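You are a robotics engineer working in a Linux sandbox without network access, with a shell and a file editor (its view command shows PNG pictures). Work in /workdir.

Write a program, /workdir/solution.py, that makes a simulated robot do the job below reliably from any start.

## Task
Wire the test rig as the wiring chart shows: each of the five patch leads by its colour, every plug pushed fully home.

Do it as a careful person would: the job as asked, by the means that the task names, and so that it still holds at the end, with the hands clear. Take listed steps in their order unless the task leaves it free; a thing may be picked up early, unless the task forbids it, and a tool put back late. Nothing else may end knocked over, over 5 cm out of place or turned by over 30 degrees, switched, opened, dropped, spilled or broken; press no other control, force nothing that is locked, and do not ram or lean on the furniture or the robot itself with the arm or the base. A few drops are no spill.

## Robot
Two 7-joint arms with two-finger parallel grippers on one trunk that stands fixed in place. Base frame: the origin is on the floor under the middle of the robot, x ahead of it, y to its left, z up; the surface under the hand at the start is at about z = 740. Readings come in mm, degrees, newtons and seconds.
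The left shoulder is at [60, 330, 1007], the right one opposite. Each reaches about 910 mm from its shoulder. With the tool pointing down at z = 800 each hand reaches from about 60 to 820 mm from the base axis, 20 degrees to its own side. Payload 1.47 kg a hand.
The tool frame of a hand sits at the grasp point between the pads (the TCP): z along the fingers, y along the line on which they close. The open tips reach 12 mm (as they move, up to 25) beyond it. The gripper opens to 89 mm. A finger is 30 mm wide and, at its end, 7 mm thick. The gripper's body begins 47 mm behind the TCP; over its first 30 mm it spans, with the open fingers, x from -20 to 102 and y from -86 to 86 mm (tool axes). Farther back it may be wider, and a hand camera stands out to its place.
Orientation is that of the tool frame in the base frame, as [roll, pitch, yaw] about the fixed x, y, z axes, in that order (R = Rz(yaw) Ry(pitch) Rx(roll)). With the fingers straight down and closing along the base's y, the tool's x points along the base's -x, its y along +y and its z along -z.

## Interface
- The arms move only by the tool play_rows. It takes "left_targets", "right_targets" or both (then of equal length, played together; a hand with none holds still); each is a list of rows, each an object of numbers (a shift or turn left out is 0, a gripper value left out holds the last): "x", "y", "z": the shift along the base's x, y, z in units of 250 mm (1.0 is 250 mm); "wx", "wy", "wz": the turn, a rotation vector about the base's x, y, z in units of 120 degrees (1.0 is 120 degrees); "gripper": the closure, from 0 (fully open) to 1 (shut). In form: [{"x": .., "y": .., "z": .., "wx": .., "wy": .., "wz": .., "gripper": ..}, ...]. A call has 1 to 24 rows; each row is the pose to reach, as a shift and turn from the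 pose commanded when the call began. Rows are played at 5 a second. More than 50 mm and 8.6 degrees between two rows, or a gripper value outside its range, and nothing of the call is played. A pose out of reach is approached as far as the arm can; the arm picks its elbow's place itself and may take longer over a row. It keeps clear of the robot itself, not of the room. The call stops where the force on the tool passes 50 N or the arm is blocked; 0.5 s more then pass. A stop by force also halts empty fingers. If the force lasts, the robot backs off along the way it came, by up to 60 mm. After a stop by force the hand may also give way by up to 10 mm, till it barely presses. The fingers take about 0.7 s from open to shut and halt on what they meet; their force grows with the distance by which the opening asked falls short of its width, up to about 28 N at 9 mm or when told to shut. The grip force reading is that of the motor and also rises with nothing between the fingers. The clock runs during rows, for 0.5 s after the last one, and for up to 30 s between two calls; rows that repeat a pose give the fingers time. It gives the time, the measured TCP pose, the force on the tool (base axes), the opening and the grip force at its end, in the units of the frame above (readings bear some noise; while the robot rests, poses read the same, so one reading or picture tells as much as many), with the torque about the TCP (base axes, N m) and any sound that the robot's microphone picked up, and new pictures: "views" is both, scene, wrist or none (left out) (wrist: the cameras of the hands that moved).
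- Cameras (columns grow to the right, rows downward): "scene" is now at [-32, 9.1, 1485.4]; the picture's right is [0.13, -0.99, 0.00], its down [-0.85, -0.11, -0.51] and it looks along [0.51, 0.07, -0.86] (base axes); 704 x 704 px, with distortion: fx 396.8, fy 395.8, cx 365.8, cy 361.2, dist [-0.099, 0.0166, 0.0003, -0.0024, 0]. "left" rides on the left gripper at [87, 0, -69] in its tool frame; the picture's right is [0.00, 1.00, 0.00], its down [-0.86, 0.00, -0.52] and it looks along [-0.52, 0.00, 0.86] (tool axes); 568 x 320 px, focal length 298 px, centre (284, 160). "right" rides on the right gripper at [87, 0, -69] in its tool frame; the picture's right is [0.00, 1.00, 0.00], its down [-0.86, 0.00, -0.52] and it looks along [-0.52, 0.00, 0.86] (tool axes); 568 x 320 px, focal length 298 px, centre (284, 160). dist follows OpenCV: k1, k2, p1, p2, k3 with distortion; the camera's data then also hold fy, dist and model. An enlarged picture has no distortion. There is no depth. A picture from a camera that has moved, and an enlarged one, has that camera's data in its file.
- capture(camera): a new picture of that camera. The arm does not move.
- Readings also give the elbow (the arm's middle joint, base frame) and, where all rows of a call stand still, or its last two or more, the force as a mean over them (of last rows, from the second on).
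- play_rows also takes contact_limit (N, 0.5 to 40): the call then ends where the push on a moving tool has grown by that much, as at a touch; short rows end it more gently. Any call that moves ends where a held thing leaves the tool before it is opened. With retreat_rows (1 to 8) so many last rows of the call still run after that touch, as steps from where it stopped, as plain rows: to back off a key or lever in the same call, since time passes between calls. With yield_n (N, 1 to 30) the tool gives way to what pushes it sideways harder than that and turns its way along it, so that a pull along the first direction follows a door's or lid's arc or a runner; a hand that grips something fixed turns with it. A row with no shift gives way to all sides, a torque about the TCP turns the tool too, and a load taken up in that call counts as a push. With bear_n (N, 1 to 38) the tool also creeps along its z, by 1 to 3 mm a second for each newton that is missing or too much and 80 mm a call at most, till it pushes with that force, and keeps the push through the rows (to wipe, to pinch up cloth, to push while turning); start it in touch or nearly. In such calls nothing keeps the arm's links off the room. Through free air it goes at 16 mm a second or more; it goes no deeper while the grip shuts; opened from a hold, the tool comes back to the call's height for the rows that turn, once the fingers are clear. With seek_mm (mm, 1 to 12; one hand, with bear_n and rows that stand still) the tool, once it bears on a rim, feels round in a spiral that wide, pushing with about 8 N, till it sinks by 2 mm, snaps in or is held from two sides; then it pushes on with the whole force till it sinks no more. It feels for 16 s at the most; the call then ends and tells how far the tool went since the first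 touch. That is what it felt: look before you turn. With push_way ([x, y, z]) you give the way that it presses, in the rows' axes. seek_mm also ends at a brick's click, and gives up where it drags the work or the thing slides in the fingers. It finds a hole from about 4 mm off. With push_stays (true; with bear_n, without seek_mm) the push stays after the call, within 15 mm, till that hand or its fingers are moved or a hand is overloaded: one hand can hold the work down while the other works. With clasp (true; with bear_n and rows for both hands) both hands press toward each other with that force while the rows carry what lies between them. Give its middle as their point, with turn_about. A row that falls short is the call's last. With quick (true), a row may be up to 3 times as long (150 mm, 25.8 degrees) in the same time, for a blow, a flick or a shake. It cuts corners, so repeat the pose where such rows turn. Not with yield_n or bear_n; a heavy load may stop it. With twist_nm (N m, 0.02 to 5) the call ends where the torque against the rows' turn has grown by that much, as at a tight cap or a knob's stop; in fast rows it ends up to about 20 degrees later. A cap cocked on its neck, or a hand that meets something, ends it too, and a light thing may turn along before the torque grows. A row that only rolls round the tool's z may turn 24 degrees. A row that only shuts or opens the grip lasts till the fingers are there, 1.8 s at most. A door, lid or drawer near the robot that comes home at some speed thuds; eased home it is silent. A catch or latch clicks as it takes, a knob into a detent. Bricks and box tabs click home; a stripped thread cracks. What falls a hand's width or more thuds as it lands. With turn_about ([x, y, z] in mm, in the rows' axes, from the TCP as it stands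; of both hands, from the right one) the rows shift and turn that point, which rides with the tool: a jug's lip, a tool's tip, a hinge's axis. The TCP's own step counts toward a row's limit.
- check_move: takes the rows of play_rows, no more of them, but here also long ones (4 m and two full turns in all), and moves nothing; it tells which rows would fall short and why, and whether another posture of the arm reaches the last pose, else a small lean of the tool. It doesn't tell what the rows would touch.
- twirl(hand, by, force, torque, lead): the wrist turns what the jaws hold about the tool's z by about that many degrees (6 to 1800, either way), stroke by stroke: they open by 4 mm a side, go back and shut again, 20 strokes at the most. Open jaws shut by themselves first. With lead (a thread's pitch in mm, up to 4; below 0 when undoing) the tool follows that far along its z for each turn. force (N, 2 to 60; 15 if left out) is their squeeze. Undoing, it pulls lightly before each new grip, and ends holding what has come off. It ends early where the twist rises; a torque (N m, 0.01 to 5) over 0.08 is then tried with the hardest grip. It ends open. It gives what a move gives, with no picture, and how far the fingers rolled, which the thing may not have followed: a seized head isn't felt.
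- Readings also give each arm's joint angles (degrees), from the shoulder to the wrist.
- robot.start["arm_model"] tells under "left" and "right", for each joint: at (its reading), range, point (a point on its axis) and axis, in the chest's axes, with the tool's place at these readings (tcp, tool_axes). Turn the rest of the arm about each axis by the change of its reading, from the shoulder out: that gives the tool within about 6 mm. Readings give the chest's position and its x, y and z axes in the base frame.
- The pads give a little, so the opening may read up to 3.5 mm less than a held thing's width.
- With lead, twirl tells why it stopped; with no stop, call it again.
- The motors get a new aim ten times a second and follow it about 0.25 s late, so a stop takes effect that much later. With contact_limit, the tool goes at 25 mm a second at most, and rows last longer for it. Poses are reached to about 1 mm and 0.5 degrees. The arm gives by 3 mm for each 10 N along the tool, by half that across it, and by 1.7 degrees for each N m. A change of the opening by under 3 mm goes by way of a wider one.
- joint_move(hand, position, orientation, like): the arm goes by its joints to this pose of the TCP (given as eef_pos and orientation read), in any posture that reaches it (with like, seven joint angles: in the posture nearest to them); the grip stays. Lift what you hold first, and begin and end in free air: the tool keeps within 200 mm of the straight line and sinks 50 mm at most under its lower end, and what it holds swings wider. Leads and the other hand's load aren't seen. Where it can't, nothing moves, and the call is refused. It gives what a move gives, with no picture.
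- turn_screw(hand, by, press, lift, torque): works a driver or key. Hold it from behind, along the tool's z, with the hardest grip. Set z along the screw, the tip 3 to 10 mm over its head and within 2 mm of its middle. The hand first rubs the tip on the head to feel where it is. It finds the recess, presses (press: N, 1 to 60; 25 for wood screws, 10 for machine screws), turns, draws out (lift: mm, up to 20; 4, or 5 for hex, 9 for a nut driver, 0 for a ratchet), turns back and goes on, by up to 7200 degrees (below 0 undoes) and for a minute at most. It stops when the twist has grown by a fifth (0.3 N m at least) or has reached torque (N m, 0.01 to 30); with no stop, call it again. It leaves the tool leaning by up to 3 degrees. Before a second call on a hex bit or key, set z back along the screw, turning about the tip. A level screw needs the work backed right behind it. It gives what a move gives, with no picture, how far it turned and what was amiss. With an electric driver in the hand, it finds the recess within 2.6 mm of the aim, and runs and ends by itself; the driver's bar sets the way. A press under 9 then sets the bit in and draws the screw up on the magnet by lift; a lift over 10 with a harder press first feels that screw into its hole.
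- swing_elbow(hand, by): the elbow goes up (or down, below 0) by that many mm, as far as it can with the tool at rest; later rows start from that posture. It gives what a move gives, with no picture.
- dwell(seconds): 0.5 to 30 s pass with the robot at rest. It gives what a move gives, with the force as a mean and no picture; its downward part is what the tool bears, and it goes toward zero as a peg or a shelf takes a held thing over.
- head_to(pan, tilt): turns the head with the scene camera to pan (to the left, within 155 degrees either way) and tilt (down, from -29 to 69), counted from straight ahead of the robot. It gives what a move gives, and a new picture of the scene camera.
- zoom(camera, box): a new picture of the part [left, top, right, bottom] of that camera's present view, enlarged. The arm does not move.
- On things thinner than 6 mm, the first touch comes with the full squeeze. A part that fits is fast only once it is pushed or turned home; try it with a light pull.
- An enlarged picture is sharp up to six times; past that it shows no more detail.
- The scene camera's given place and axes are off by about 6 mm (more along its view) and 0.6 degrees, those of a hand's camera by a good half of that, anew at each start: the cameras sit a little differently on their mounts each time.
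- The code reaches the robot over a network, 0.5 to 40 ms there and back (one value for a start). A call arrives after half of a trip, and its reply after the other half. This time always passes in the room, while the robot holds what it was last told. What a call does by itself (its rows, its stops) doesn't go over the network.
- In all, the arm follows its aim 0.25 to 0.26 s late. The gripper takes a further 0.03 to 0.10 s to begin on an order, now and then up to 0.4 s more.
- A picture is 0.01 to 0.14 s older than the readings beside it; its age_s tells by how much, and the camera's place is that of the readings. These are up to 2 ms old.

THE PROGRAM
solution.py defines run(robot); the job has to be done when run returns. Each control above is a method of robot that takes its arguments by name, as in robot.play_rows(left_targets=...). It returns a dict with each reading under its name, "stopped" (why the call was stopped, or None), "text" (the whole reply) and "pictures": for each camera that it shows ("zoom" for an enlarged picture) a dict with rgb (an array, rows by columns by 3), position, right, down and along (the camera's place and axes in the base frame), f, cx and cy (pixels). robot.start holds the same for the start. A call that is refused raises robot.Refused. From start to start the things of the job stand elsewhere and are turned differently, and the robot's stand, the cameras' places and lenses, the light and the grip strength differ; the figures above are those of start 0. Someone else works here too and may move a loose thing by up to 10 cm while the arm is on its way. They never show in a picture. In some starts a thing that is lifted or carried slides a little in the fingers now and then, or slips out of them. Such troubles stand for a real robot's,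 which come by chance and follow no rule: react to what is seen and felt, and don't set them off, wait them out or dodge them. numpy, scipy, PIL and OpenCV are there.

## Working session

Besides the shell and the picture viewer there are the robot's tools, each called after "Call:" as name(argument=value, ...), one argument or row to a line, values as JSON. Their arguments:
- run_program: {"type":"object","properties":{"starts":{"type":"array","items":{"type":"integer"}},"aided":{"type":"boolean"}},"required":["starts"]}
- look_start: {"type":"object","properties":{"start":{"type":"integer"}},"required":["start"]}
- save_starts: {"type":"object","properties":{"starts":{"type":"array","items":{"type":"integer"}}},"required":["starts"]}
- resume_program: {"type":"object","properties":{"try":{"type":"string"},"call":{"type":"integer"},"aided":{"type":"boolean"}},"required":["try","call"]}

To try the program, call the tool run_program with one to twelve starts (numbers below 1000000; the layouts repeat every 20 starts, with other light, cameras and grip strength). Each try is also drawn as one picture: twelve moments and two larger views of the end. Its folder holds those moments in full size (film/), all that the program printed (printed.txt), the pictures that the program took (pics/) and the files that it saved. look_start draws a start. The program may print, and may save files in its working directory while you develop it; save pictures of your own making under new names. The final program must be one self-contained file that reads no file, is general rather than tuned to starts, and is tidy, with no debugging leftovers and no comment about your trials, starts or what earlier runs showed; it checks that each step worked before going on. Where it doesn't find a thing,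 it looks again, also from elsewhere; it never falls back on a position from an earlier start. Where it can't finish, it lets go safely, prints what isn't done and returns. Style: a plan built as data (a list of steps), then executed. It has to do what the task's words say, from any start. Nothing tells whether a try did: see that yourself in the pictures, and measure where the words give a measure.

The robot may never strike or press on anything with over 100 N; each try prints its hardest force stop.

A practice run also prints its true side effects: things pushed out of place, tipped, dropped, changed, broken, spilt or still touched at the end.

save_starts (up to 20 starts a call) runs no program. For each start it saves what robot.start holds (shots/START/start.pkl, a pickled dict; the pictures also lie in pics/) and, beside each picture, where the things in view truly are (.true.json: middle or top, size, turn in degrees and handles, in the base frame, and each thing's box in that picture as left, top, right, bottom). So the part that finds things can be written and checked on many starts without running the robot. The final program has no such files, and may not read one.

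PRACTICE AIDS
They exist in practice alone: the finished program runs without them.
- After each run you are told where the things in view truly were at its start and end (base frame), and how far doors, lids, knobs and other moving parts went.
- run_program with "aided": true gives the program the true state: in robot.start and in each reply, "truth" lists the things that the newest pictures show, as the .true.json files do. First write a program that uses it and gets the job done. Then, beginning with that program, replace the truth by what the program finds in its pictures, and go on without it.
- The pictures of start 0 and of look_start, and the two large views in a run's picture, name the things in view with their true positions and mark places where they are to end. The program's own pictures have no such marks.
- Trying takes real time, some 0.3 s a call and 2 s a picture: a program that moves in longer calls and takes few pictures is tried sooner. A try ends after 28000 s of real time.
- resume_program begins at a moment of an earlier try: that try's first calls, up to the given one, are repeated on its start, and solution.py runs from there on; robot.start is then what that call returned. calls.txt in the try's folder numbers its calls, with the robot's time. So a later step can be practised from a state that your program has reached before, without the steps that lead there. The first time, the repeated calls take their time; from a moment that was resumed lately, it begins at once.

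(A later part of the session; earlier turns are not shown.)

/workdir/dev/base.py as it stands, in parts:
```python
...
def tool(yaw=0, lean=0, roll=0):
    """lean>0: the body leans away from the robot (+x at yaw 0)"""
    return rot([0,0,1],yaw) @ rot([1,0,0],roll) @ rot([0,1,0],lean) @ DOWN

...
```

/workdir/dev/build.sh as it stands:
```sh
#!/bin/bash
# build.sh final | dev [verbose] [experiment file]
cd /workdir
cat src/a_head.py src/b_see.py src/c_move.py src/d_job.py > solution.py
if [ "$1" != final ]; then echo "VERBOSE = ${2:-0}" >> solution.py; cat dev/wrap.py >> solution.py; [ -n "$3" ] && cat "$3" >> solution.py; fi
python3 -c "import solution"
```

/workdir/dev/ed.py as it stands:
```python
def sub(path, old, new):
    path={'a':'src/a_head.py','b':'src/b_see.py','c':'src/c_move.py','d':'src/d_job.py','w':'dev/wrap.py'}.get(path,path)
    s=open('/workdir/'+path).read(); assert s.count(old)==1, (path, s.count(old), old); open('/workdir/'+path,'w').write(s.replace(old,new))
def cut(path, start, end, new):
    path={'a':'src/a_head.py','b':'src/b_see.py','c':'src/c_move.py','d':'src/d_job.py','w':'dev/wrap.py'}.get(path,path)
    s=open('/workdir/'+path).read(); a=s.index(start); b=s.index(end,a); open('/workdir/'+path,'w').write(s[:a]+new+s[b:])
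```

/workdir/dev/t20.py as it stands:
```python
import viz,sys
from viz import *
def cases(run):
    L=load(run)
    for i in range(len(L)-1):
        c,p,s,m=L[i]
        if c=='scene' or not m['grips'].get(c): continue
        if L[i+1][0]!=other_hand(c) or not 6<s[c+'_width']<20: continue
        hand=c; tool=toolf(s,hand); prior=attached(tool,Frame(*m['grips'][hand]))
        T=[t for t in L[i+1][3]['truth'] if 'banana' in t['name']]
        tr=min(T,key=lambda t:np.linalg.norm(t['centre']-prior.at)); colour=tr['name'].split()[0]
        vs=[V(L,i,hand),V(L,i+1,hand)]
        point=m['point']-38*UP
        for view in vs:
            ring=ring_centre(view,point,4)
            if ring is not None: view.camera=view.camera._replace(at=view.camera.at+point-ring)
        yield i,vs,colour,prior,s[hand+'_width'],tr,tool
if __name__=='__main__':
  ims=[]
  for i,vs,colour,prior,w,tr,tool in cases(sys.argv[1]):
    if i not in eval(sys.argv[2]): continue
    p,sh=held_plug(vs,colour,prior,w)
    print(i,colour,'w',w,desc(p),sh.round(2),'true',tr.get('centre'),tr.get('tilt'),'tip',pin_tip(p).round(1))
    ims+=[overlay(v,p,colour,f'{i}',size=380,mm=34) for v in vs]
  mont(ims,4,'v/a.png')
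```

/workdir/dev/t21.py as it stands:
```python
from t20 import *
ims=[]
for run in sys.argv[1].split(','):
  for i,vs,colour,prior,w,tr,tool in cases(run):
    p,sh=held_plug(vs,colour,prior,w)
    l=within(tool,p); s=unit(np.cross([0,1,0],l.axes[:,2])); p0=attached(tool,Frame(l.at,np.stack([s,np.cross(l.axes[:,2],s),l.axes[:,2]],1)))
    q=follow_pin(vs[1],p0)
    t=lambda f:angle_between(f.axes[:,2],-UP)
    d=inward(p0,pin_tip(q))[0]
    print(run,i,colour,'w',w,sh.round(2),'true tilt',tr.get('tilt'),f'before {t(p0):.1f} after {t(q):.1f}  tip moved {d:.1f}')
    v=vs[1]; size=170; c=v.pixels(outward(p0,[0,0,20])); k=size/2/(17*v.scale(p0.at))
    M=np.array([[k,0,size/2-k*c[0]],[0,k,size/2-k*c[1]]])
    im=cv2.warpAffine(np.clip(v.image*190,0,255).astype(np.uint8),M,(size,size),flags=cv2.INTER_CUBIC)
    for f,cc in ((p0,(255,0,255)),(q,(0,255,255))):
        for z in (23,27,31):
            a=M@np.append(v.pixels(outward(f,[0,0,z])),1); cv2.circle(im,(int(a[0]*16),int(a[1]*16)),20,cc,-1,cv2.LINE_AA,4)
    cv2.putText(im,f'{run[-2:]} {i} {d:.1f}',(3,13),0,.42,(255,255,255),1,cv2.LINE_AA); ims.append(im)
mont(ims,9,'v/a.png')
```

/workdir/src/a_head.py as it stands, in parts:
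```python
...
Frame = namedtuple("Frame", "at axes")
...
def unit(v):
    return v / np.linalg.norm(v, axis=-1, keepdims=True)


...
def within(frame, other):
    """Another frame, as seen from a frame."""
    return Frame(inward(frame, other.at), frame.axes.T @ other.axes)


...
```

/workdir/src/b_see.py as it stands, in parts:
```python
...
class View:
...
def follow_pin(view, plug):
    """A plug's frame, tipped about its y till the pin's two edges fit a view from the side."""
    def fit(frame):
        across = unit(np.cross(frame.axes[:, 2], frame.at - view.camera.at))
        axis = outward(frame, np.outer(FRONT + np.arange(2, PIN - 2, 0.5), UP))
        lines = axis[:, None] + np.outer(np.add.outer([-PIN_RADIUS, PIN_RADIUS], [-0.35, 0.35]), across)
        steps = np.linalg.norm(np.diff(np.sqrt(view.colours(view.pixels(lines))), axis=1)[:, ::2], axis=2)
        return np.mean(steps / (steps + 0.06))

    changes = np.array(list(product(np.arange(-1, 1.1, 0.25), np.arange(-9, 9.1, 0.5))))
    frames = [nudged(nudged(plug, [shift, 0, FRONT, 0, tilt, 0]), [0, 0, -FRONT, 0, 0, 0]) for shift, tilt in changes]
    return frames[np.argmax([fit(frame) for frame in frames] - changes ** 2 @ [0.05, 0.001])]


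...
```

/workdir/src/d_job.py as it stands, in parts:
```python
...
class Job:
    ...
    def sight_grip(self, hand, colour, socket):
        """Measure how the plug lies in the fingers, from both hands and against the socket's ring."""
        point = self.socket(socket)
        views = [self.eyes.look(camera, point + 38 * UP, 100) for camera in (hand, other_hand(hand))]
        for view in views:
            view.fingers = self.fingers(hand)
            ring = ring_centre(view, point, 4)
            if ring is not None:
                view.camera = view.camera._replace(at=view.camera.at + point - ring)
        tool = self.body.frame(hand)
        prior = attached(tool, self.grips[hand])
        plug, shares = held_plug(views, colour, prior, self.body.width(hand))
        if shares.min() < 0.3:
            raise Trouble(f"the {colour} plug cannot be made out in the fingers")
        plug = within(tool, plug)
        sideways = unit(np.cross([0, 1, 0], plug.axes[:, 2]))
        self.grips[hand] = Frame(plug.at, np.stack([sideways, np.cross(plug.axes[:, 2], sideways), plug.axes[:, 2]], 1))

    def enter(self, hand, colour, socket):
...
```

View /workdir/v/a.png

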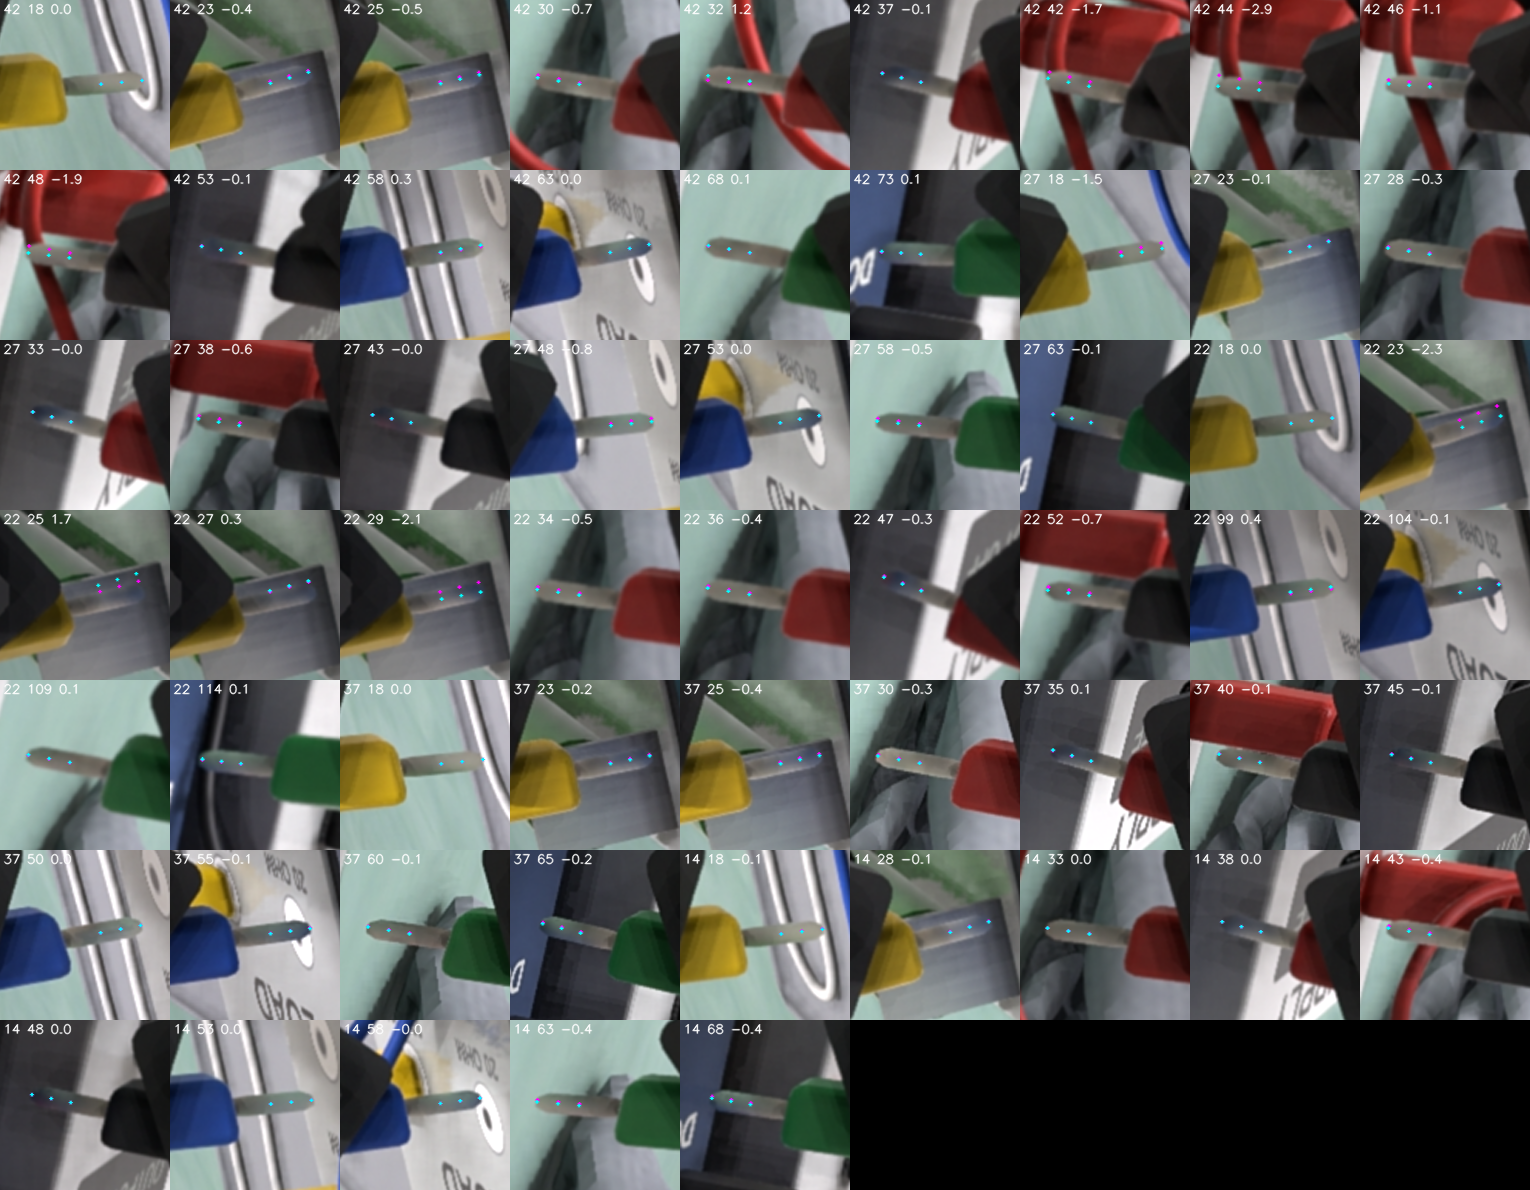

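```bash
cd /workdir/dev; python3 - <<'E'
from ed import *
sub('b','''        return np.mean(steps / (steps + 0.06))
''','''        return np.clip((steps - 0.03) / 0.08, 0, 1).mean(axis=0).min()
''')
sub('b','[0.05, 0.001]','[0.15, 0.003]')
E
cd ..; python3 dev/t21.py 016_start42,016_start27,015_start22,015_start37,014_start14 | awk '{v=$NF; if (v>0.35||v<-0.35) print}'
```

```text
016_start42 25 yellow w 12.9 [0.9 0.9] true tilt 1 before 0.9 after 1.4  tip moved -0.6
016_start42 32 red w 13.2 [0.91 0.78] true tilt 1 before 3.8 after 1.8  tip moved 0.8
016_start42 42 black w 13.0 [0.95 0.97] true tilt 3 before 6.7 after 2.7  tip moved -1.6
016_start42 44 black w 12.8 [0.88 0.89] true tilt 4 before 2.2 after 1.3  tip moved -2.0
016_start42 46 black w 12.8 [0.96 0.95] true tilt 6 before 3.8 after 4.8  tip moved -0.8
016_start42 48 black w 12.8 [0.96 0.96] true tilt 2 before 1.3 after 3.8  tip moved -1.9
016_start42 58 blue w 12.9 [0.89 0.89] true tilt 1 before 0.8 after 3.2  tip moved 0.4
016_start42 68 green w 12.8 [0.88 0.99] true tilt 6 before 4.3 after 5.3  tip moved 0.5
016_start27 18 yellow w 13.1 [0.92 0.94] true tilt 1 before 4.5 after 0.5  tip moved -1.4
016_start27 38 black w 12.7 [0.91 0.86] true tilt 1 before 0.4 after 0.6  tip moved -0.8
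016_start27 48 blue w 12.8 [0.92 0.98] true tilt 1 before 0.4 after 2.6  tip moved -1.1
016_start27 58 green w 13.3 [0.94 0.84] true tilt 2 before 0.2 after 1.1  tip moved -0.5
015_start22 23 yellow w 18.0 [0.82 0.89] true tilt 6 before 8.0 after 2.2  tip moved -2.2
015_start22 25 yellow w 18.0 [0.74 0.86] true tilt 1 before 1.4 after 4.4  tip moved 0.6
015_start22 27 yellow w 18.0 [0.81 0.8 ] true tilt 2 before 0.7 after 3.1  tip moved 0.4
015_start22 29 yellow w 18.0 [0.8  0.89] true tilt 1 before 0.2 after 4.7  tip moved 1.5
015_start22 34 red w 12.8 [0.89 0.84] true tilt 1 before 0.3 after 0.6  tip moved -0.4
015_start22 36 red w 12.8 [0.92 0.88] true tilt 0 before 0.9 after 0.7  tip moved -0.4
015_start22 52 black w 12.9 [0.92 0.84] true tilt 1 before 0.9 after 2.9  tip moved -0.8
015_start22 99 blue w 12.7 [0.89 0.92] true tilt 1 before 1.5 after 0.4  tip moved 0.4
015_start22 109 green w 12.9 [0.94 0.88] true tilt 4 before 4.2 after 5.7  tip moved 0.7
014_start14 38 red w 13.3 [0.92 1.  ] true tilt 2 before 1.9 after 4.4  tip moved 0.4
014_start14 63 green w 12.8 [0.92 0.89] true tilt 3 before 2.1 after 3.1  tip moved -0.5
```

```bash
cd /workdir/dev; python3 - <<'E'
from ed import *
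sub('b','''        return np.clip((steps - 0.03) / 0.08, 0, 1).mean(axis=0).min()
''','''        return np.mean(steps / (steps + 0.06))
''')
sub('b','''    return frames[np.argmax([fit(frame) for frame in frames] - changes ** 2 @ [0.15, 0.003])]
''','''    scores = [fit(frame) for frame in frames] - changes ** 2 @ [0.05, 0.001]
    print(f'{scores.max():.2f} {fit(plug):.2f}', end=' ')
    return frames[scores.argmax()]
''')
E
cd ..; sed -i "s/tip moved {d:.1f}')/n {len(outline(vs[1],p,colour)[0])} tip moved {d:.1f}')/" dev/t21.py; python3 dev/t21.py 016_start42,016_start27,015_start22,015_start37,014_start14 | sort | cut -c1-130
```

```text
0.49 0.35 015_start22 25 yellow w 18.0 [0.74 0.86] true tilt 1 before 1.4 after 3.9  n 17 tip moved 1.7
0.51 0.46 015_start22 29 yellow w 18.0 [0.8  0.89] true tilt 1 before 0.2 after 3.8  n 16 tip moved -2.1
0.55 0.46 015_start22 27 yellow w 18.0 [0.81 0.8 ] true tilt 2 before 0.7 after 0.7  n 16 tip moved 0.3
0.59 0.31 016_start42 44 black w 12.8 [0.88 0.89] true tilt 4 before 2.2 after 4.8  n 13 tip moved -2.9
0.60 0.44 015_start37 23 yellow w 13.4 [0.9  0.93] true tilt 1 before 0.8 after 0.8  n 36 tip moved -0.2
0.61 0.57 015_start22 23 yellow w 18.0 [0.82 0.89] true tilt 6 before 8.0 after 3.6  n 15 tip moved -2.3
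0.64 0.42 016_start42 23 yellow w 12.9 [0.9  0.92] true tilt 2 before 2.4 after 2.8  n 31 tip moved -0.4
0.65 0.36 016_start42 48 black w 12.8 [0.96 0.96] true tilt 2 before 1.3 after 2.8  n 13 tip moved -1.9
0.65 0.47 016_start42 25 yellow w 12.9 [0.9 0.9] true tilt 1 before 0.9 after 0.7  n 32 tip moved -0.5
0.66 0.62 014_start14 28 yellow w 13.1 [0.91 0.94] true tilt 1 before 1.8 after 2.3  n 17 tip moved -0.1
0.67 0.39 015_start37 25 yellow w 13.4 [0.92 0.9 ] true tilt 0 before 0.3 after 0.3  n 36 tip moved -0.4
0.68 0.60 014_start14 63 green w 12.8 [0.92 0.89] true tilt 3 before 2.1 after 2.6  n 31 tip moved -0.4
0.68 0.68 016_start27 43 black w 13.2 [0.93 0.93] true tilt 1 before 1.1 after 1.1  n 28 tip moved -0.0
0.68 0.68 016_start42 53 black w 12.6 [0.96 0.94] true tilt 1 before 0.6 after 0.3  n 28 tip moved -0.1
0.69 0.46 016_start27 38 black w 12.7 [0.91 0.86] true tilt 1 before 0.4 after 0.2  n 30 tip moved -0.6
0.69 0.68 016_start27 23 yellow w 13.3 [0.94 0.92] true tilt 2 before 2.5 after 2.0  n 18 tip moved -0.1
0.69 0.69 014_start14 38 red w 13.3 [0.92 1.  ] true tilt 2 before 1.9 after 1.9  n 12 tip moved 0.0
0.69 0.69 016_start42 37 red w 13.2 [0.96 0.93] true tilt 2 before 1.5 after 1.0  n 17 tip moved -0.1
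0.70 0.48 016_start42 46 black w 12.8 [0.96 0.95] true tilt 6 before 3.8 after 5.8  n 14 tip moved -1.1
0.71 0.70 014_start14 18 yellow w 13.2 [0.88 0.93] true tilt 3 before 2.7 after 3.2  n 26 tip moved -0.1
0.71 0.71 014_start14 48 black w 12.6 [0.81 0.94] true tilt 1 before 0.8 after 0.8  n 24 tip moved 0.0
0.71 0.71 015_start22 18 yellow w 13.2 [0.79 0.89] true tilt 3 before 2.3 after 2.3  n 31 tip moved 0.0
0.71 0.71 016_start42 18 yellow w 13.0 [0.84 0.86] true tilt 5 before 5.3 after 5.3  n 34 tip moved 0.0
0.72 0.57 015_start22 52 black w 12.9 [0.92 0.84] true tilt 1 before 0.9 after 2.4  n 29 tip moved -0.7
0.72 0.71 015_start22 47 red w 13.3 [0.84 0.94] true tilt 8 before 8.3 after 7.3  n 21 tip moved -0.3
0.73 0.59 016_start27 58 green w 13.3 [0.94 0.84] true tilt 2 before 0.2 after 1.1  n 33 tip moved -0.5
0.73 0.73 015_start37 45 black w 13.5 [0.92 0.98] true tilt 1 before 0.9 after 0.6  n 18 tip moved -0.1
0.74 0.34 016_start27 18 yellow w 13.1 [0.92 0.94] true tilt 1 before 4.5 after 1.0  n 15 tip moved -1.5
0.74 0.38 016_start42 42 black w 13.0 [0.95 0.97] true tilt 3 before 6.7 after 3.2  n 13 tip moved -1.7
0.74 0.74 016_start27 33 red w 13.1 [0.9  0.91] true tilt 2 before 1.2 after 1.2  n 20 tip moved -0.0
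0.75 0.75 014_start14 33 red w 12.9 [0.96 0.88] true tilt 2 before 2.0 after 1.1  n 27 tip moved 0.0
0.76 0.76 015_start37 35 red w 13.2 [0.94 0.97] true tilt 2 before 2.0 after 2.4  n 17 tip moved 0.1
0.76 0.76 015_start37 40 black w 12.9 [0.94 0.93] true tilt 1 before 1.8 after 1.4  n 30 tip moved -0.1
0.77 0.69 015_start22 99 blue w 12.7 [0.89 0.92] true tilt 1 before 1.5 after 1.0  n 36 tip moved 0.4
0.77 0.74 015_start37 60 green w 13.1 [0.92 0.9 ] true tilt 1 before 1.4 after 1.9  n 30 tip moved -0.1
0.77 0.76 015_start22 109 green w 12.9 [0.94 0.88] true tilt 4 before 4.2 after 4.7  n 32 tip moved 0.1
0.77 0.76 016_start42 58 blue w 12.9 [0.89 0.89] true tilt 1 before 0.8 after 1.7  n 36 tip moved 0.3
0.77 0.77 016_start42 68 green w 12.8 [0.88 0.99] true tilt 6 before 4.3 after 4.8  n 17 tip moved 0.1
0.78 0.57 016_start42 32 red w 13.2 [0.91 0.78] true tilt 1 before 3.8 after 0.3  n 12 tip moved 1.2
0.78 0.65 016_start27 48 blue w 12.8 [0.92 0.98] true tilt 1 before 0.4 after 1.6  n 18 tip moved -0.8
0.78 0.70 014_start14 43 black w 12.7 [0.91 0.94] true tilt 1 before 0.3 after 0.7  n 25 tip moved -0.4
0.78 0.77 015_start22 114 green w 14.2 [0.88 0.8 ] true tilt 3 before 3.6 after 3.2  n 40 tip moved 0.1
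0.78 0.78 015_start37 50 blue w 13.0 [0.9  0.87] true tilt 3 before 3.5 after 3.5  n 33 tip moved 0.0
0.79 0.79 014_start14 53 blue w 13.0 [0.89 0.91] true tilt 2 before 2.1 after 2.1  n 29 tip moved 0.0
0.79 0.79 015_start37 18 yellow w 12.6 [0.84 0.84] true tilt 2 before 2.2 after 2.2  n 36 tip moved 0.0
0.80 0.72 015_start22 34 red w 12.8 [0.89 0.84] true tilt 1 before 0.3 after 1.1  n 35 tip moved -0.5
0.80 0.80 016_start27 53 blue w 13.1 [0.94 0.93] true tilt 1 before 1.2 after 1.2  n 31 tip moved 0.0
0.80 0.80 016_start42 63 blue w 13.4 [0.93 0.92] true tilt 1 before 1.3 after 1.3  n 18 tip moved 0.0
0.81 0.72 016_start42 30 red w 13.2 [0.89 1.  ] true tilt 2 before 3.7 after 2.2  n 13 tip moved -0.7
0.81 0.75 015_start22 36 red w 12.8 [0.92 0.88] true tilt 0 before 0.9 after 0.7  n 33 tip moved -0.4
0.81 0.78 016_start27 28 red w 13.1 [0.95 0.84] true tilt 1 before 0.6 after 0.6  n 29 tip moved -0.3
0.81 0.81 014_start14 58 blue w 13.2 [0.94 0.9 ] true tilt 2 before 1.6 after 1.6  n 17 tip moved -0.0
0.82 0.82 015_start22 104 blue w 13.0 [0.91 0.94] true tilt 2 before 1.9 after 1.4  n 27 tip moved -0.1
0.82 0.82 016_start27 63 green w 12.9 [0.92 0.89] true tilt 4 before 3.8 after 3.3  n 22 tip moved -0.1
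0.83 0.83 016_start42 73 green w 13.6 [0.92 0.83] true tilt 5 before 4.3 after 3.9  n 35 tip moved 0.1
0.84 0.77 014_start14 68 green w 13.2 [0.95 0.84] true tilt 2 before 1.0 after 1.0  n 34 tip moved -0.4
0.85 0.81 015_start37 65 green w 13.0 [0.91 0.89] true tilt 4 before 4.6 after 4.6  n 29 tip moved -0.2
0.85 0.84 015_start37 30 red w 12.8 [0.89 0.9 ] true tilt 1 before 1.2 after 0.2  n 30 tip moved -0.3
0.86 0.86 015_start37 55 blue w 12.8 [0.96 0.9 ] true tilt 1 before 1.0 after 1.5  n 28 tip moved -0.1
```

```bash
cd /workdir/dev; python3 - <<'E'
from ed import *
sub('b','''    print(f'{scores.max():.2f} {fit(plug):.2f}', end=' ')
    return frames[scores.argmax()]
''','''    return frames[scores.argmax()] if scores.max() > max(0.58, fit(plug) + 0.08) else plug
''')
sub('b','''    """A plug's frame, tipped about its y till the pin's two edges fit a view from the side."""''','''    """A plug's frame, tipped about its y if the pin's edges then clearly fit better to a side view."""''')
sub('d','''        plug = within(tool, plug)
        sideways = unit(np.cross([0, 1, 0], plug.axes[:, 2]))
        self.grips[hand] = Frame(plug.at, np.stack([sideways, np.cross(plug.axes[:, 2], sideways), plug.axes[:, 2]], 1))
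''','''        pin = plug.axes[:, 2]
        sideways = unit(np.cross(tool.axes[:, 1], pin))
        plug = Frame(plug.at, np.stack([sideways, np.cross(pin, sideways), pin], 1))
        self.grips[hand] = within(tool, follow_pin(views[1], plug))
''')
E
cd ..; dev/build.sh dev 0
```

```text
(no output)
```

Call:
run_program(
  starts=[101,103,105,109],
  aided=true,
)

```text
start 101: the program ran to its end; ended at 488 s after 337 calls; force stops 0; side effects: none; picture: runs/017_start101/film.png
truly, at the start (base frame, mm): red patch lead middle [407.0, 428.0, 748.0]; red banana plug middle [301.0, 442.0, 751.0], turned -86.0 degrees; red banana plug middle [303.0, 402.0, 751.0], turned -87.0 degrees; black patch lead middle [411.0, 352.0, 748.0]; black banana plug middle [305.0, 366.0, 751.0], turned -86.0 degrees; black banana plug middle [308.0, 326.0, 751.0], turned -87.0 degrees; green patch lead middle [416.0, 276.0, 748.0]; green banana plug middle [310.0, 290.0, 751.0], turned -86.0 degrees; green banana plug middle [312.0, 250.0, 751.0], turned -87.0 degrees; yellow patch lead middle [434.0, -299.0, 748.0]; yellow banana plug middle [334.0, -264.0, 751.0], turned -98.0 degrees; yellow banana plug middle [328.0, -303.0, 751.0], turned -99.0 degrees; blue patch lead middle [423.0, -374.0, 748.0]; blue banana plug middle [322.0, -339.0, 751.0], turned -98.0 degrees; blue banana plug middle [317.0, -378.0, 751.0], turned -99.0 degrees; test rig middle [420.0, -10.0, 783.0], turned -90.0 degrees
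truly, at the end (base frame, mm): red patch lead middle [457.0, 104.0, 900.0]; red banana plug middle [442.0, 38.0, 807.0], turned 90.0 degrees; red banana plug middle [408.0, 162.0, 827.0], turned -75.0 degrees; black patch lead middle [455.0, 81.0, 876.0]; black banana plug middle [407.0, 38.0, 807.0], turned -179.0 degrees; black banana plug middle [408.0, 114.0, 827.0], turned -90.0 degrees; green patch lead middle [394.0, 79.0, 868.0]; green banana plug middle [372.0, 138.0, 827.0], turned -75.0 degrees; green banana plug middle [372.0, 2.0, 807.0], turned 0.0 degrees; yellow patch lead middle [468.0, -131.0, 872.0]; yellow banana plug middle [442.0, -54.0, 807.0], turned 180.0 degrees; yellow banana plug middle [410.0, -174.0, 807.0], turned -106.0 degrees; blue patch lead middle [420.0, -104.0, 892.0]; blue banana plug middle [390.0, -54.0, 807.0], turned -180.0 degrees; blue banana plug middle [372.0, -122.0, 807.0], turned -105.0 degrees; white banana plug middle [311.0, -414.0, 751.0], turned -98.0 degrees
eft yaw 15 gate rise 10 cramp 0
  grip #58 c[374.4, 138.1, 861.8] psi 107 tilt 0.6 roll -3 [0.87 0.81] true [([373.0, 138.0, 861.0], -75.0, 0)] held [-9.5  0.3 27. ] slant 59.9 anchors [[0.9, 0.3, -0.0], [1.3, 0.2, -0.0]]
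   settled 0 [-0.3  0.  -0.1]
   probe False [ 0.7  0.2 -7.6]
    426.1 l n8 [351.5, 131.2, 849.0, 15.5, 0.7, -30.7] F [-1.43, 5.46, 15.34] w 13.3 22.9 q [40, -17, 4, 160, -54, 32, -75] el 1301 heard: snap
  after SUPPLY EARTH [372.  137.8 815.9] [([372.0, 137.0, 827.0], -75.0, 1), ([262.0, 6.0, 753.0], 72.0, 64)]
429.1 call 254 == connect ('green', 'BRIDGE EARTH') cpu 69
  stereo #60 green [260.0, 28.0, 761.0] true [([372.0, 137.0, 827.0], -75.0, 1), ([262.0, 6.0, 753.0], 72.0, 64)]
     found c[262.6, 5.4, 753.5] psi 39 tilt 63.3 roll -19 [0.88, 0.91] clutter 0.023
  refit #62 c[261.7, 5.9, 753.5] psi 39 tilt 62.8 roll -18 [0.94] true [([262.0, 6.0, 753.0], 72.0, 64)]
  closed left pose [272.0, 10.0, 779.0, 44.0, 9.0, 32.0] nominal [-6.5  0.  24.3] held [-6.6  0.  23.4] w 13.3 true [([262.0, 6.0, 753.0], 60.0, 64)]
  way in left yaw 0 gate rise 10 cramp 0
  grip #63 c[372.7, 2.9, 842.7] psi 10 tilt 2.3 roll 9 [0.89 0.64] true [([373.0, 3.0, 842.0], 0.0, 2)] held [-7.7  0.1 22.8] slant 58.1 anchors [[0.8, -0.1, 0.0], [0.2, 0.4, 0.0]]
   settled 0 [-0.  -0.4 -0.5]
   probe False [ 0.2 -0.2 -7.9]
    460.1 l n8 [353.1, 1.4, 825.9, 0.2, 0.3, -32.7] F [-3.67, 6.5, 15.2] w 13.0 22.9 q [58, 3, -4, 144, -66, 29, -67] el 1295 heard: snap
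  after BRIDGE EARTH [371.9   1.8 795.9] [([372.0, 138.0, 827.0], -75.0, 1), ([372.0, 2.0, 807.0], 0.0, 1)]
463.4 call 275 == inspect () cpu 74
  rig now [419.9 -10.3 740.9] -0.05
  standing #66 yellow ([-0.0, 0.1, 0.5], [0.0, 0.55, 0.96, 0.94])
  standing #66 yellow ([-0.1, 0.1, 0.7], [0.0, 0.67, 0.81, 0.9])
  standing #66 red ([-0.1, 0.1, 0.7], [0.96, 0.9, 0.0, 0.38])
  standing #66 red ([-0.3, 0.3, 0.4], [0.75, 0.27, 0.0, 0.63])
  standing #66 black ([-0.0, 0.2, -0.5], [0.75, 0.95, 0.0, 0.53])
  standing #66 black ([0.1, 0.2, -0.5], [0.88, 0.67, 0.0, 0.44])
  standing #66 blue ([-0.1, 0.3, 0.2], [0.0, 0.89, 0.96, 0.7])
  standing #66 blue ([0.1, 0.5, 1.7], [0.0, 0.54, 0.88, 0.8])
468.2 call 282 == examine ('BRIDGE OUT B',) cpu 79
  standing #70 blue ([0.1, 0.2, 1.4], [0.89, 0.81])
  standing #66 green ([-0.3, -0.1, 0.4], [0.82, 0.85, 0.0, 0.66])
  standing #66 green ([-0.2, 0.2, 0.6], [0.84, 0.94, 0.84, 0.68])
479.2 call 288 == park ('right',) cpu 81
All five leads are connected.
calls 291 pictures 72 cpu 82

start 103: the program ran to its end; ended at 521 s after 356 calls; force stops 0; side effects: none; picture: runs/017_start103/film.png
truly, at the start (base frame, mm): red patch lead middle [468.0, 414.0, 748.0]; red banana plug middle [363.0, 433.0, 751.0], turned -90.0 degrees; red banana plug middle [363.0, 393.0, 751.0], turned -90.0 degrees; black patch lead middle [468.0, 337.0, 748.0]; black banana plug middle [363.0, 357.0, 751.0], turned -90.0 degrees; black banana plug middle [363.0, 317.0, 751.0], turned -90.0 degrees; green patch lead middle [469.0, 261.0, 748.0]; green banana plug middle [364.0, 281.0, 751.0], turned -90.0 degrees; green banana plug middle [364.0, 241.0, 751.0], turned -90.0 degrees; yellow patch lead middle [484.0, -291.0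, 748.0]; yellow banana plug middle [381.0, -262.0, 751.0], turned -95.0 degrees; yellow banana plug middle [377.0, -302.0, 751.0], turned -95.0 degrees; blue patch lead middle [477.0, -367.0, 748.0]; blue banana plug middle [374.0, -338.0, 751.0], turned -95.0 degrees; blue banana plug middle [371.0, -377.0, 751.0], turned -95.0 degrees; test rig middle [470.0, -10.0, 783.0], turned -90.0 degrees
truly, at the end (base frame, mm): red patch lead middle [503.0, 99.0, 906.0]; red banana plug middle [492.0, 38.0, 807.0], turned 90.0 degrees; red banana plug middle [458.0, 162.0, 827.0], turned -90.0 degrees; black patch lead middle [505.0, 78.0, 881.0]; black banana plug middle [457.0, 38.0, 807.0], turned 180.0 degrees; black banana plug middle [458.0, 114.0, 827.0], turned -90.0 degrees; green patch lead middle [442.0, 83.0, 863.0]; green banana plug middle [422.0, 138.0, 827.0], turned -75.0 degrees; green banana plug middle [422.0, 2.0, 807.0], turned 1.0 degrees; yellow patch lead middle [518.0, -127.0, 881.0]; yellow banana plug middle [492.0, -54.0, 807.0], turned -180.0 degrees; yellow banana plug middle [460.0, -174.0, 807.0], turned -90.0 degrees; blue patch lead middle [472.0, -101.0, 889.0]; blue banana plug middle [440.0, -54.0, 807.0], turned 180.0 degrees; blue banana plug middle [422.0, -122.0, 807.0], turned -90.0 degrees; white banana plug middle [373.0, -416.0, 751.0], turned -102.0 degrees
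gate rise 10 cramp 0
  grip #58 c[422.4, 137.9, 860.8] psi 29 tilt 1.4 roll 13 [0.94 0.92] true [([422.0, 137.0, 860.0], -75.0, 0)] held [-6.2  0.4 28.2] slant 50.9 anchors [[-0.3, 0.0, -0.0], [0.5, 1.3, 0.0]]
   settled 1 [ 0.2  0.1 -0.6]
   probe False [ 0.1 -0.1 -7.4]
    450.6 l n8 [400.1, 131.6, 847.9, 15.3, 0.1, -40.0] F [-4.34, 2.9, 15.48] w 13.3 27.5 q [44, -9, -3, 155, -77, 34, -57] el 1305 heard: snap
  after SUPPLY EARTH [422.  138.1 815.4] [([422.0, 138.0, 827.0], -75.0, 1), ([310.0, 16.0, 753.0], 69.0, 64)]
453.9 call 268 == connect ('green', 'BRIDGE EARTH') cpu 64
  stereo #60 green [310.0, 28.0, 760.0] true [([422.0, 138.0, 827.0], -75.0, 1), ([310.0, 16.0, 753.0], 69.0, 64)]
     found c[310.2, 16.2, 753.1] psi 33 tilt 61.8 roll -19 [0.82, 0.91] clutter 0.022
  refit #62 c[310.2, 16.5, 753.4] psi 33 tilt 62.6 roll -23 [0.96] true [([310.0, 16.0, 753.0], 69.0, 64)]
  closed left pose [321.0, 20.0, 779.0, 37.0, 9.0, 32.0] nominal [-6.5  0.  24.3] held [-6.1  0.  23.4] w 12.7 true [([311.0, 15.0, 753.0], 56.0, 65)]
  way in left yaw 0 gate rise 10 cramp 0
  grip #63 c[422.9, 2.7, 842.7] psi -2 tilt 3.6 roll -2 [0.91 0.83] true [([423.0, 2.0, 842.0], 0.0, 3)] held [-6.8  0.4 23.6] slant 56.3 anchors [[0.1, 0.2, 0.0], [-0.0, 0.2, 0.0]]
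   settled 4 [-0.3  0.5  0. ]
   probe False [-0.1 -0.1 -8.2]
    490.7 l n8 [403.2, 1.3, 825.9, 0.5, -0.2, -34.2] F [-4.1, 5.32, 15.14] w 12.8 27.7 q [68, 8, -20, 139, -68, 24, -69] el 1289 heard: snap
  after BRIDGE EARTH [422.1   2.1 795.4] [([422.0, 138.0, 827.0], -75.0, 1), ([422.0, 2.0, 807.0], 1.0, 1)]
494.6 call 294 == inspect () cpu 71
  rig now [470.1  -9.9 740.4] 0.04
  standing #66 yellow ([-0.1, 0.1, 0.3], [0.0, 0.55, 0.97, 0.95])
  standing #66 yellow ([-0.1, 0.1, 0.5], [0.0, 0.42, 0.78, 0.9])
  standing #66 red ([0.0, 0.1, 0.7], [0.87, 0.93, 0.0, 0.53])
  standing #66 red ([-0.0, 0.1, 1.8], [0.51, 0.16, 0.0, 0.63])
499.3 call 301 == examine ('BRIDGE DC +',) cpu 74
  standing #70 red ([0.2, 0.0, -0.3], [0.74, 0.7])
  standing #66 black ([-0.0, 0.0, -0.4], [0.5, 0.66, 0.0, 0.46])
  standing #66 black ([-0.0, 0.1, -0.0], [0.96, 0.03, 0.0, 0.68])
  standing #66 blue ([-0.0, -0.2, -0.0], [0.0, 0.84, 0.68, 0.64])
  standing #66 blue ([-0.2, -0.0, 1.1], [0.0, 0.58, 0.94, 0.71])
  standing #66 green ([-0.2, -0.0, 0.5], [0.98, 0.85, 0.0, 0.83])
  standing #66 green ([-0.3, -0.2, 0.7], [0.89, 0.86, 0.64, 0.84])
508.9 call 307 == park ('left',) cpu 78
All five leads are connected.
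calls 310 pictures 72 cpu 78

start 105: the program ran to its end; ended at 519 s after 371 calls; force stops 0; side effects: none; picture: runs/017_start105/film.png
truly, at the start (base frame, mm): red patch lead middle [424.0, 427.0, 748.0]; red banana plug middle [318.0, 438.0, 751.0], turned -85.0 degrees; red banana plug middle [321.0, 398.0, 751.0], turned -86.0 degrees; black patch lead middle [431.0, 351.0, 748.0]; black banana plug middle [324.0, 362.0, 751.0], turned -85.0 degrees; black banana plug middle [327.0, 322.0, 751.0], turned -86.0 degrees; green patch lead middle [437.0, 275.0, 748.0]; green banana plug middle [330.0, 286.0, 751.0], turned -85.0 degrees; green banana plug middle [334.0, 247.0, 751.0], turned -86.0 degrees; yellow patch lead middle [429.0, -283.0, 748.0]; yellow banana plug middle [324.0, -263.0, 751.0], turned -90.0 degrees; yellow banana plug middle [324.0, -303.0, 751.0], turned -90.0 degrees; blue patch lead middle [429.0, -359.0, 748.0]; blue banana plug middle [324.0, -339.0, 751.0], turned -90.0 degrees; blue banana plug middle [324.0, -379.0, 751.0], turned -90.0 degrees; test rig middle [420.0, -10.0, 783.0], turned -90.0 degrees
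truly, at the end (base frame, mm): red patch lead middle [461.0, 106.0, 896.0]; red banana plug middle [442.0, 38.0, 807.0], turned 90.0 degrees; red banana plug middle [408.0, 162.0, 827.0], turned -75.0 degrees; black patch lead middle [446.0, 73.0, 867.0]; black banana plug middle [407.0, 38.0, 807.0], turned 90.0 degrees; black banana plug middle [408.0, 114.0, 827.0], turned -90.0 degrees; green patch lead middle [415.0, 76.0, 884.0]; green banana plug middle [372.0, 138.0, 827.0], turned -75.0 degrees; green banana plug middle [372.0, 2.0, 807.0], turned 0.0 degrees; yellow patch lead middle [462.0, -123.0, 892.0]; yellow banana plug middle [442.0, -54.0, 807.0], turned -90.0 degrees; yellow banana plug middle [410.0, -174.0, 807.0], turned -105.0 degrees; blue patch lead middle [390.0, -93.0, 834.0]; blue banana plug middle [390.0, -54.0, 807.0], turned 89.0 degrees; blue banana plug middle [372.0, -122.0, 807.0], turned -104.0 degrees; white banana plug middle [324.0, -415.0, 751.0], turned -90.0 degrees
 -0.0, 60.0] nominal [-8.2  0.  25.3] held [-8.9 -0.  26.2] w 13.0 true [([330.0, 287.0, 752.0], -85.0, 90)]
  way in left yaw 15 gate rise 10 cramp 0
  grip #64 c[373.8, 139.8, 860.4] psi 19 tilt 1.5 roll 4 [0.88 0.89] true [([374.0, 140.0, 860.0], -75.0, 1)] held [-9.5  0.  26.6] slant 58.5 anchors [[0.4, 0.4, 0.0], [-0.0, -0.4, -0.0]]
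   settled 4 [-0.8  0.3  0.1]
   probe False [-0.2 -0.1 -7.8]
    473.3 l n8 [350.8, 131.8, 848.2, 14.9, 0.2, -32.1] F [-4.18, 4.29, 14.83] w 13.0 28.5 q [40, -17, 4, 161, -58, 31, -72] el 1302 heard: snap
  after SUPPLY EARTH [372.2 138.  815.7] [([372.0, 138.0, 827.0], -75.0, 1), ([298.0, 37.0, 758.0], -46.0, 51)]
476.4 call 293 == connect ('green', 'BRIDGE EARTH') cpu 75
  stereo #66 green [260.0, 28.0, 761.0] true [([372.0, 138.0, 827.0], -75.0, 1), ([298.0, 37.0, 758.0], -46.0, 51)]
     found c[298.6, 36.8, 759.1] psi 15 tilt 51.0 roll 44 [0.89, 0.87] clutter 0.014
  refit #68 c[298.5, 38.0, 758.3] psi 14 tilt 51.0 roll 42 [0.88] true [([298.0, 37.0, 758.0], -46.0, 51)]
  closed left pose [301.0, 52.0, 783.0, -14.0, -30.0, -2.0] nominal [-2.5  0.  26.5] held [-3.8 -0.  24.9] w 13.2 true [([299.0, 38.0, 758.0], -41.0, 52)]
  way in left yaw 0 gate rise 10 cramp 0
  grip #69 c[373.2, 3.1, 841.0] psi -6 tilt 0.9 roll -6 [0.89 0.83] true [([373.0, 3.0, 840.0], -1.0, 1)] held [-4.5  0.3 24.8] slant 43.9 anchors [[0.8, -0.3, 0.0], [-0.2, -0.4, -0.0]]
   settled 1 [ 0.4 -0.5  0.5]
   probe False [ 0.1  0.7 -8.2]
    510.6 l n8 [350.8, 1.5, 824.1, 0.2, 0.1, -46.7] F [-2.79, 5.42, 15.03] w 13.2 27.5 q [81, 6, -20, 145, -86, 38, -43] el 1297 heard: snap
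  after BRIDGE EARTH [371.9   2.  795.7] [([372.0, 138.0, 827.0], -75.0, 1), ([372.0, 2.0, 807.0], 0.0, 1)]
513.6 call 316 == inspect () cpu 84
  rig now [419.9 -10.1 740.7] -0.1
  standing #72 yellow ([0.2, -0.1, -0.2], [0.0, 0.53, 0.96, 0.95])
  standing #72 yellow ([0.0, -0.1, -0.4], [0.0, 0.59, 0.78, 0.78])
  standing #72 red ([-0.1, 0.1, 0.3], [0.94, 0.87, 0.0, 0.56])
  standing #72 red ([0.1, -0.0, 0.2], [0.68, 0.4, 0.0, 0.86])
  standing #72 black ([0.0, 0.2, -0.8], [0.83, 0.9, 0.0, 0.57])
  standing #72 black ([0.0, 0.2, -0.7], [0.88, 0.63, 0.0, 0.62])
  standing #72 blue ([0.0, -0.1, -0.7], [0.0, 0.85, 0.66, 0.73])
  standing #72 blue ([-0.0, 0.4, -0.8], [0.0, 0.57, 0.83, 0.47])
  standing #72 green ([-0.1, -0.1, -0.1], [0.81, 0.88, 0.0, 0.91])
  standing #72 green ([-0.2, -0.1, 0.8], [0.62, 0.79, 0.49, 0.73])
All five leads are connected.
calls 323 pictures 76 cpu 90

start 109: the program ran to its end; ended at 506 s after 362 calls; force stops 0; side effects: none; picture: runs/017_start109/film.png
truly, at the start (base frame, mm): red patch lead middle [482.0, 435.0, 748.0]; red banana plug middle [375.0, 442.0, 751.0], turned -83.0 degrees; red banana plug middle [380.0, 402.0, 751.0], turned -83.0 degrees; black patch lead middle [492.0, 359.0, 748.0]; black banana plug middle [385.0, 366.0, 751.0], turned -83.0 degrees; black banana plug middle [390.0, 327.0, 751.0], turned -83.0 degrees; green patch lead middle [501.0, 284.0, 748.0]; green banana plug middle [394.0, 291.0, 751.0], turned -83.0 degrees; green banana plug middle [399.0, 251.0, 751.0], turned -83.0 degrees; yellow patch lead middle [512.0, -301.0, 748.0]; yellow banana plug middle [409.0, -271.0, 751.0], turned -95.0 degrees; yellow banana plug middle [405.0, -311.0, 751.0], turned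 -96.0 degrees; blue patch lead middle [504.0, -376.0, 748.0]; blue banana plug middle [402.0, -346.0, 751.0], turned -95.0 degrees; blue banana plug middle [398.0, -386.0, 751.0], turned -96.0 degrees; test rig middle [470.0, -10.0, 783.0], turned -90.0 degrees
truly, at the end (base frame, mm): red patch lead middle [501.0, 98.0, 907.0]; red banana plug middle [492.0, 38.0, 807.0], turned 91.0 degrees; red banana plug middle [458.0, 162.0, 827.0], turned -90.0 degrees; black patch lead middle [505.0, 80.0, 878.0]; black banana plug middle [457.0, 38.0, 807.0], turned -180.0 degrees; black banana plug middle [458.0, 114.0, 827.0], turned -90.0 degrees; green patch lead middle [465.0, 74.0, 886.0]; green banana plug middle [422.0, 138.0, 827.0], turned -90.0 degrees; green banana plug middle [422.0, 2.0, 807.0], turned 1.0 degrees; yellow patch lead middle [519.0, -118.0, 878.0]; yellow banana plug middle [492.0, -54.0, 807.0], turned -91.0 degrees; yellow banana plug middle [460.0, -174.0, 807.0], turned -90.0 degrees; blue patch lead middle [471.0, -100.0, 892.0]; blue banana plug middle [440.0, -54.0, 807.0], turned 180.0 degrees; blue banana plug middle [422.0, -122.0, 807.0], turned -91.0 degrees; white banana plug middle [395.0, -422.0, 751.0], turned -95.0 degrees
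0.0]]
   settled 1 [ 0.4  0.5 -0.3]
   probe False [ 0.  -0.3 -7.3]
    431.7 l n8 [400.9, 137.6, 847.6, 0.2, -0.3, -31.3] F [-5.6, 4.39, 15.05] w 13.3 21.9 q [58, -13, -30, 157, -76, 21, -82] el 1305 heard: snap
  after SUPPLY EARTH [422.6 138.1 815.5] [([422.0, 138.0, 827.0], -90.0, 0), ([314.0, 4.0, 753.0], -25.0, 64)]
434.7 call 264 == connect ('green', 'BRIDGE EARTH') cpu 65
  stereo #65 green [311.0, 28.0, 760.0] true [([422.0, 138.0, 827.0], -90.0, 0), ([314.0, 4.0, 753.0], -25.0, 64)]
     found c[314.5, 4.3, 751.9] psi 29 tilt 64.8 roll 30 [0.91, 0.86] clutter 0.024
  refit #67 c[314.4, 4.6, 751.7] psi 27 tilt 64.6 roll 26 [0.9] true [([314.0, 4.0, 753.0], -25.0, 64)]
  closed left pose [321.0, 15.0, 777.0, 18.0, -18.0, 25.0] nominal [-4.5  0.  25.9] held [-4.8  0.  26.5] w 13.2 true [([313.0, 4.0, 754.0], -11.0, 64)]
  way in left yaw 0 gate rise 10 cramp 0
  grip #68 c[420.4, 2.4, 841.3] psi -167 tilt 1.3 roll 14 [0.95 0.87] true [([420.0, 2.0, 841.0], 1.0, 1)] held [-3.1  0.4 24.7] slant 53.1 anchors [[0.5, -0.1, 0.0], [0.3, 0.1, 0.0]]
   settled 0 [-0.2 -0.  -0.2]
   probe False [ 0.2  0.1 -6.8]
    468.2 l n8 [405.1, 1.7, 828.1, 0.3, -0.4, -37.6] F [-4.11, 4.69, 14.85] w 13.2 22.1 q [66, 8, -16, 139, -76, 26, -61] el 1288 heard: snap
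  after BRIDGE EARTH [422.6   2.1 795.5] [([422.0, 138.0, 827.0], -90.0, 0), ([422.0, 2.0, 807.0], 1.0, 0)]
471.3 call 285 == inspect () cpu 75
  rig now [470.6  -9.9 740.5] -0.03
  standing #71 yellow ([-0.2, 0.2, 0.5], [0.0, 0.71, 0.95, 0.89])
  standing #71 yellow ([-0.1, 0.3, 1.8], [0.25, 0.53, 0.82, 0.74])
476.0 call 292 == examine ('BRIDGE OUT A',) cpu 77
  standing #75 yellow ([0.1, 0.0, 1.4], [0.8, 0.65])
  standing #71 red ([-0.1, 0.1, 0.9], [0.89, 0.92, 0.0, 0.38])
  standing #71 red ([-0.2, 0.2, 0.1], [0.87, 0.26, 0.0, 0.59])
  standing #71 black ([-0.1, 0.1, 0.1], [0.84, 0.84, 0.0, 0.57])
  standing #71 black ([0.1, 0.1, 0.2], [0.92, 0.53, 0.0, 0.48])
  standing #71 blue ([-0.1, 0.2, 2.0], [0.0, 0.92, 0.55, 0.37])
483.4 call 298 == examine ('LOAD COM',) cpu 80
483.4 call 298 == park ('right',) cpu 80
  standing #77 blue ([0.3, -0.2, -0.5], [0.8, 0.9])
  standing #71 blue ([-0.1, 0.2, 1.8], [0.0, 0.42, 0.92, 0.77])
496.1 call 306 == examine ('BRIDGE OUT B',) cpu 81
  standing #79 blue ([0.1, 0.0, 0.6], [0.85, 0.88])
  standing #71 green ([-0.1, 0.0, 0.8], [0.85, 0.88, 0.0, 0.69])
  standing #71 green ([-0.1, 0.2, 1.2], [0.9, 0.92, 0.88, 0.63])
All five leads are connected.
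calls 313 pictures 81 cpu 83
```

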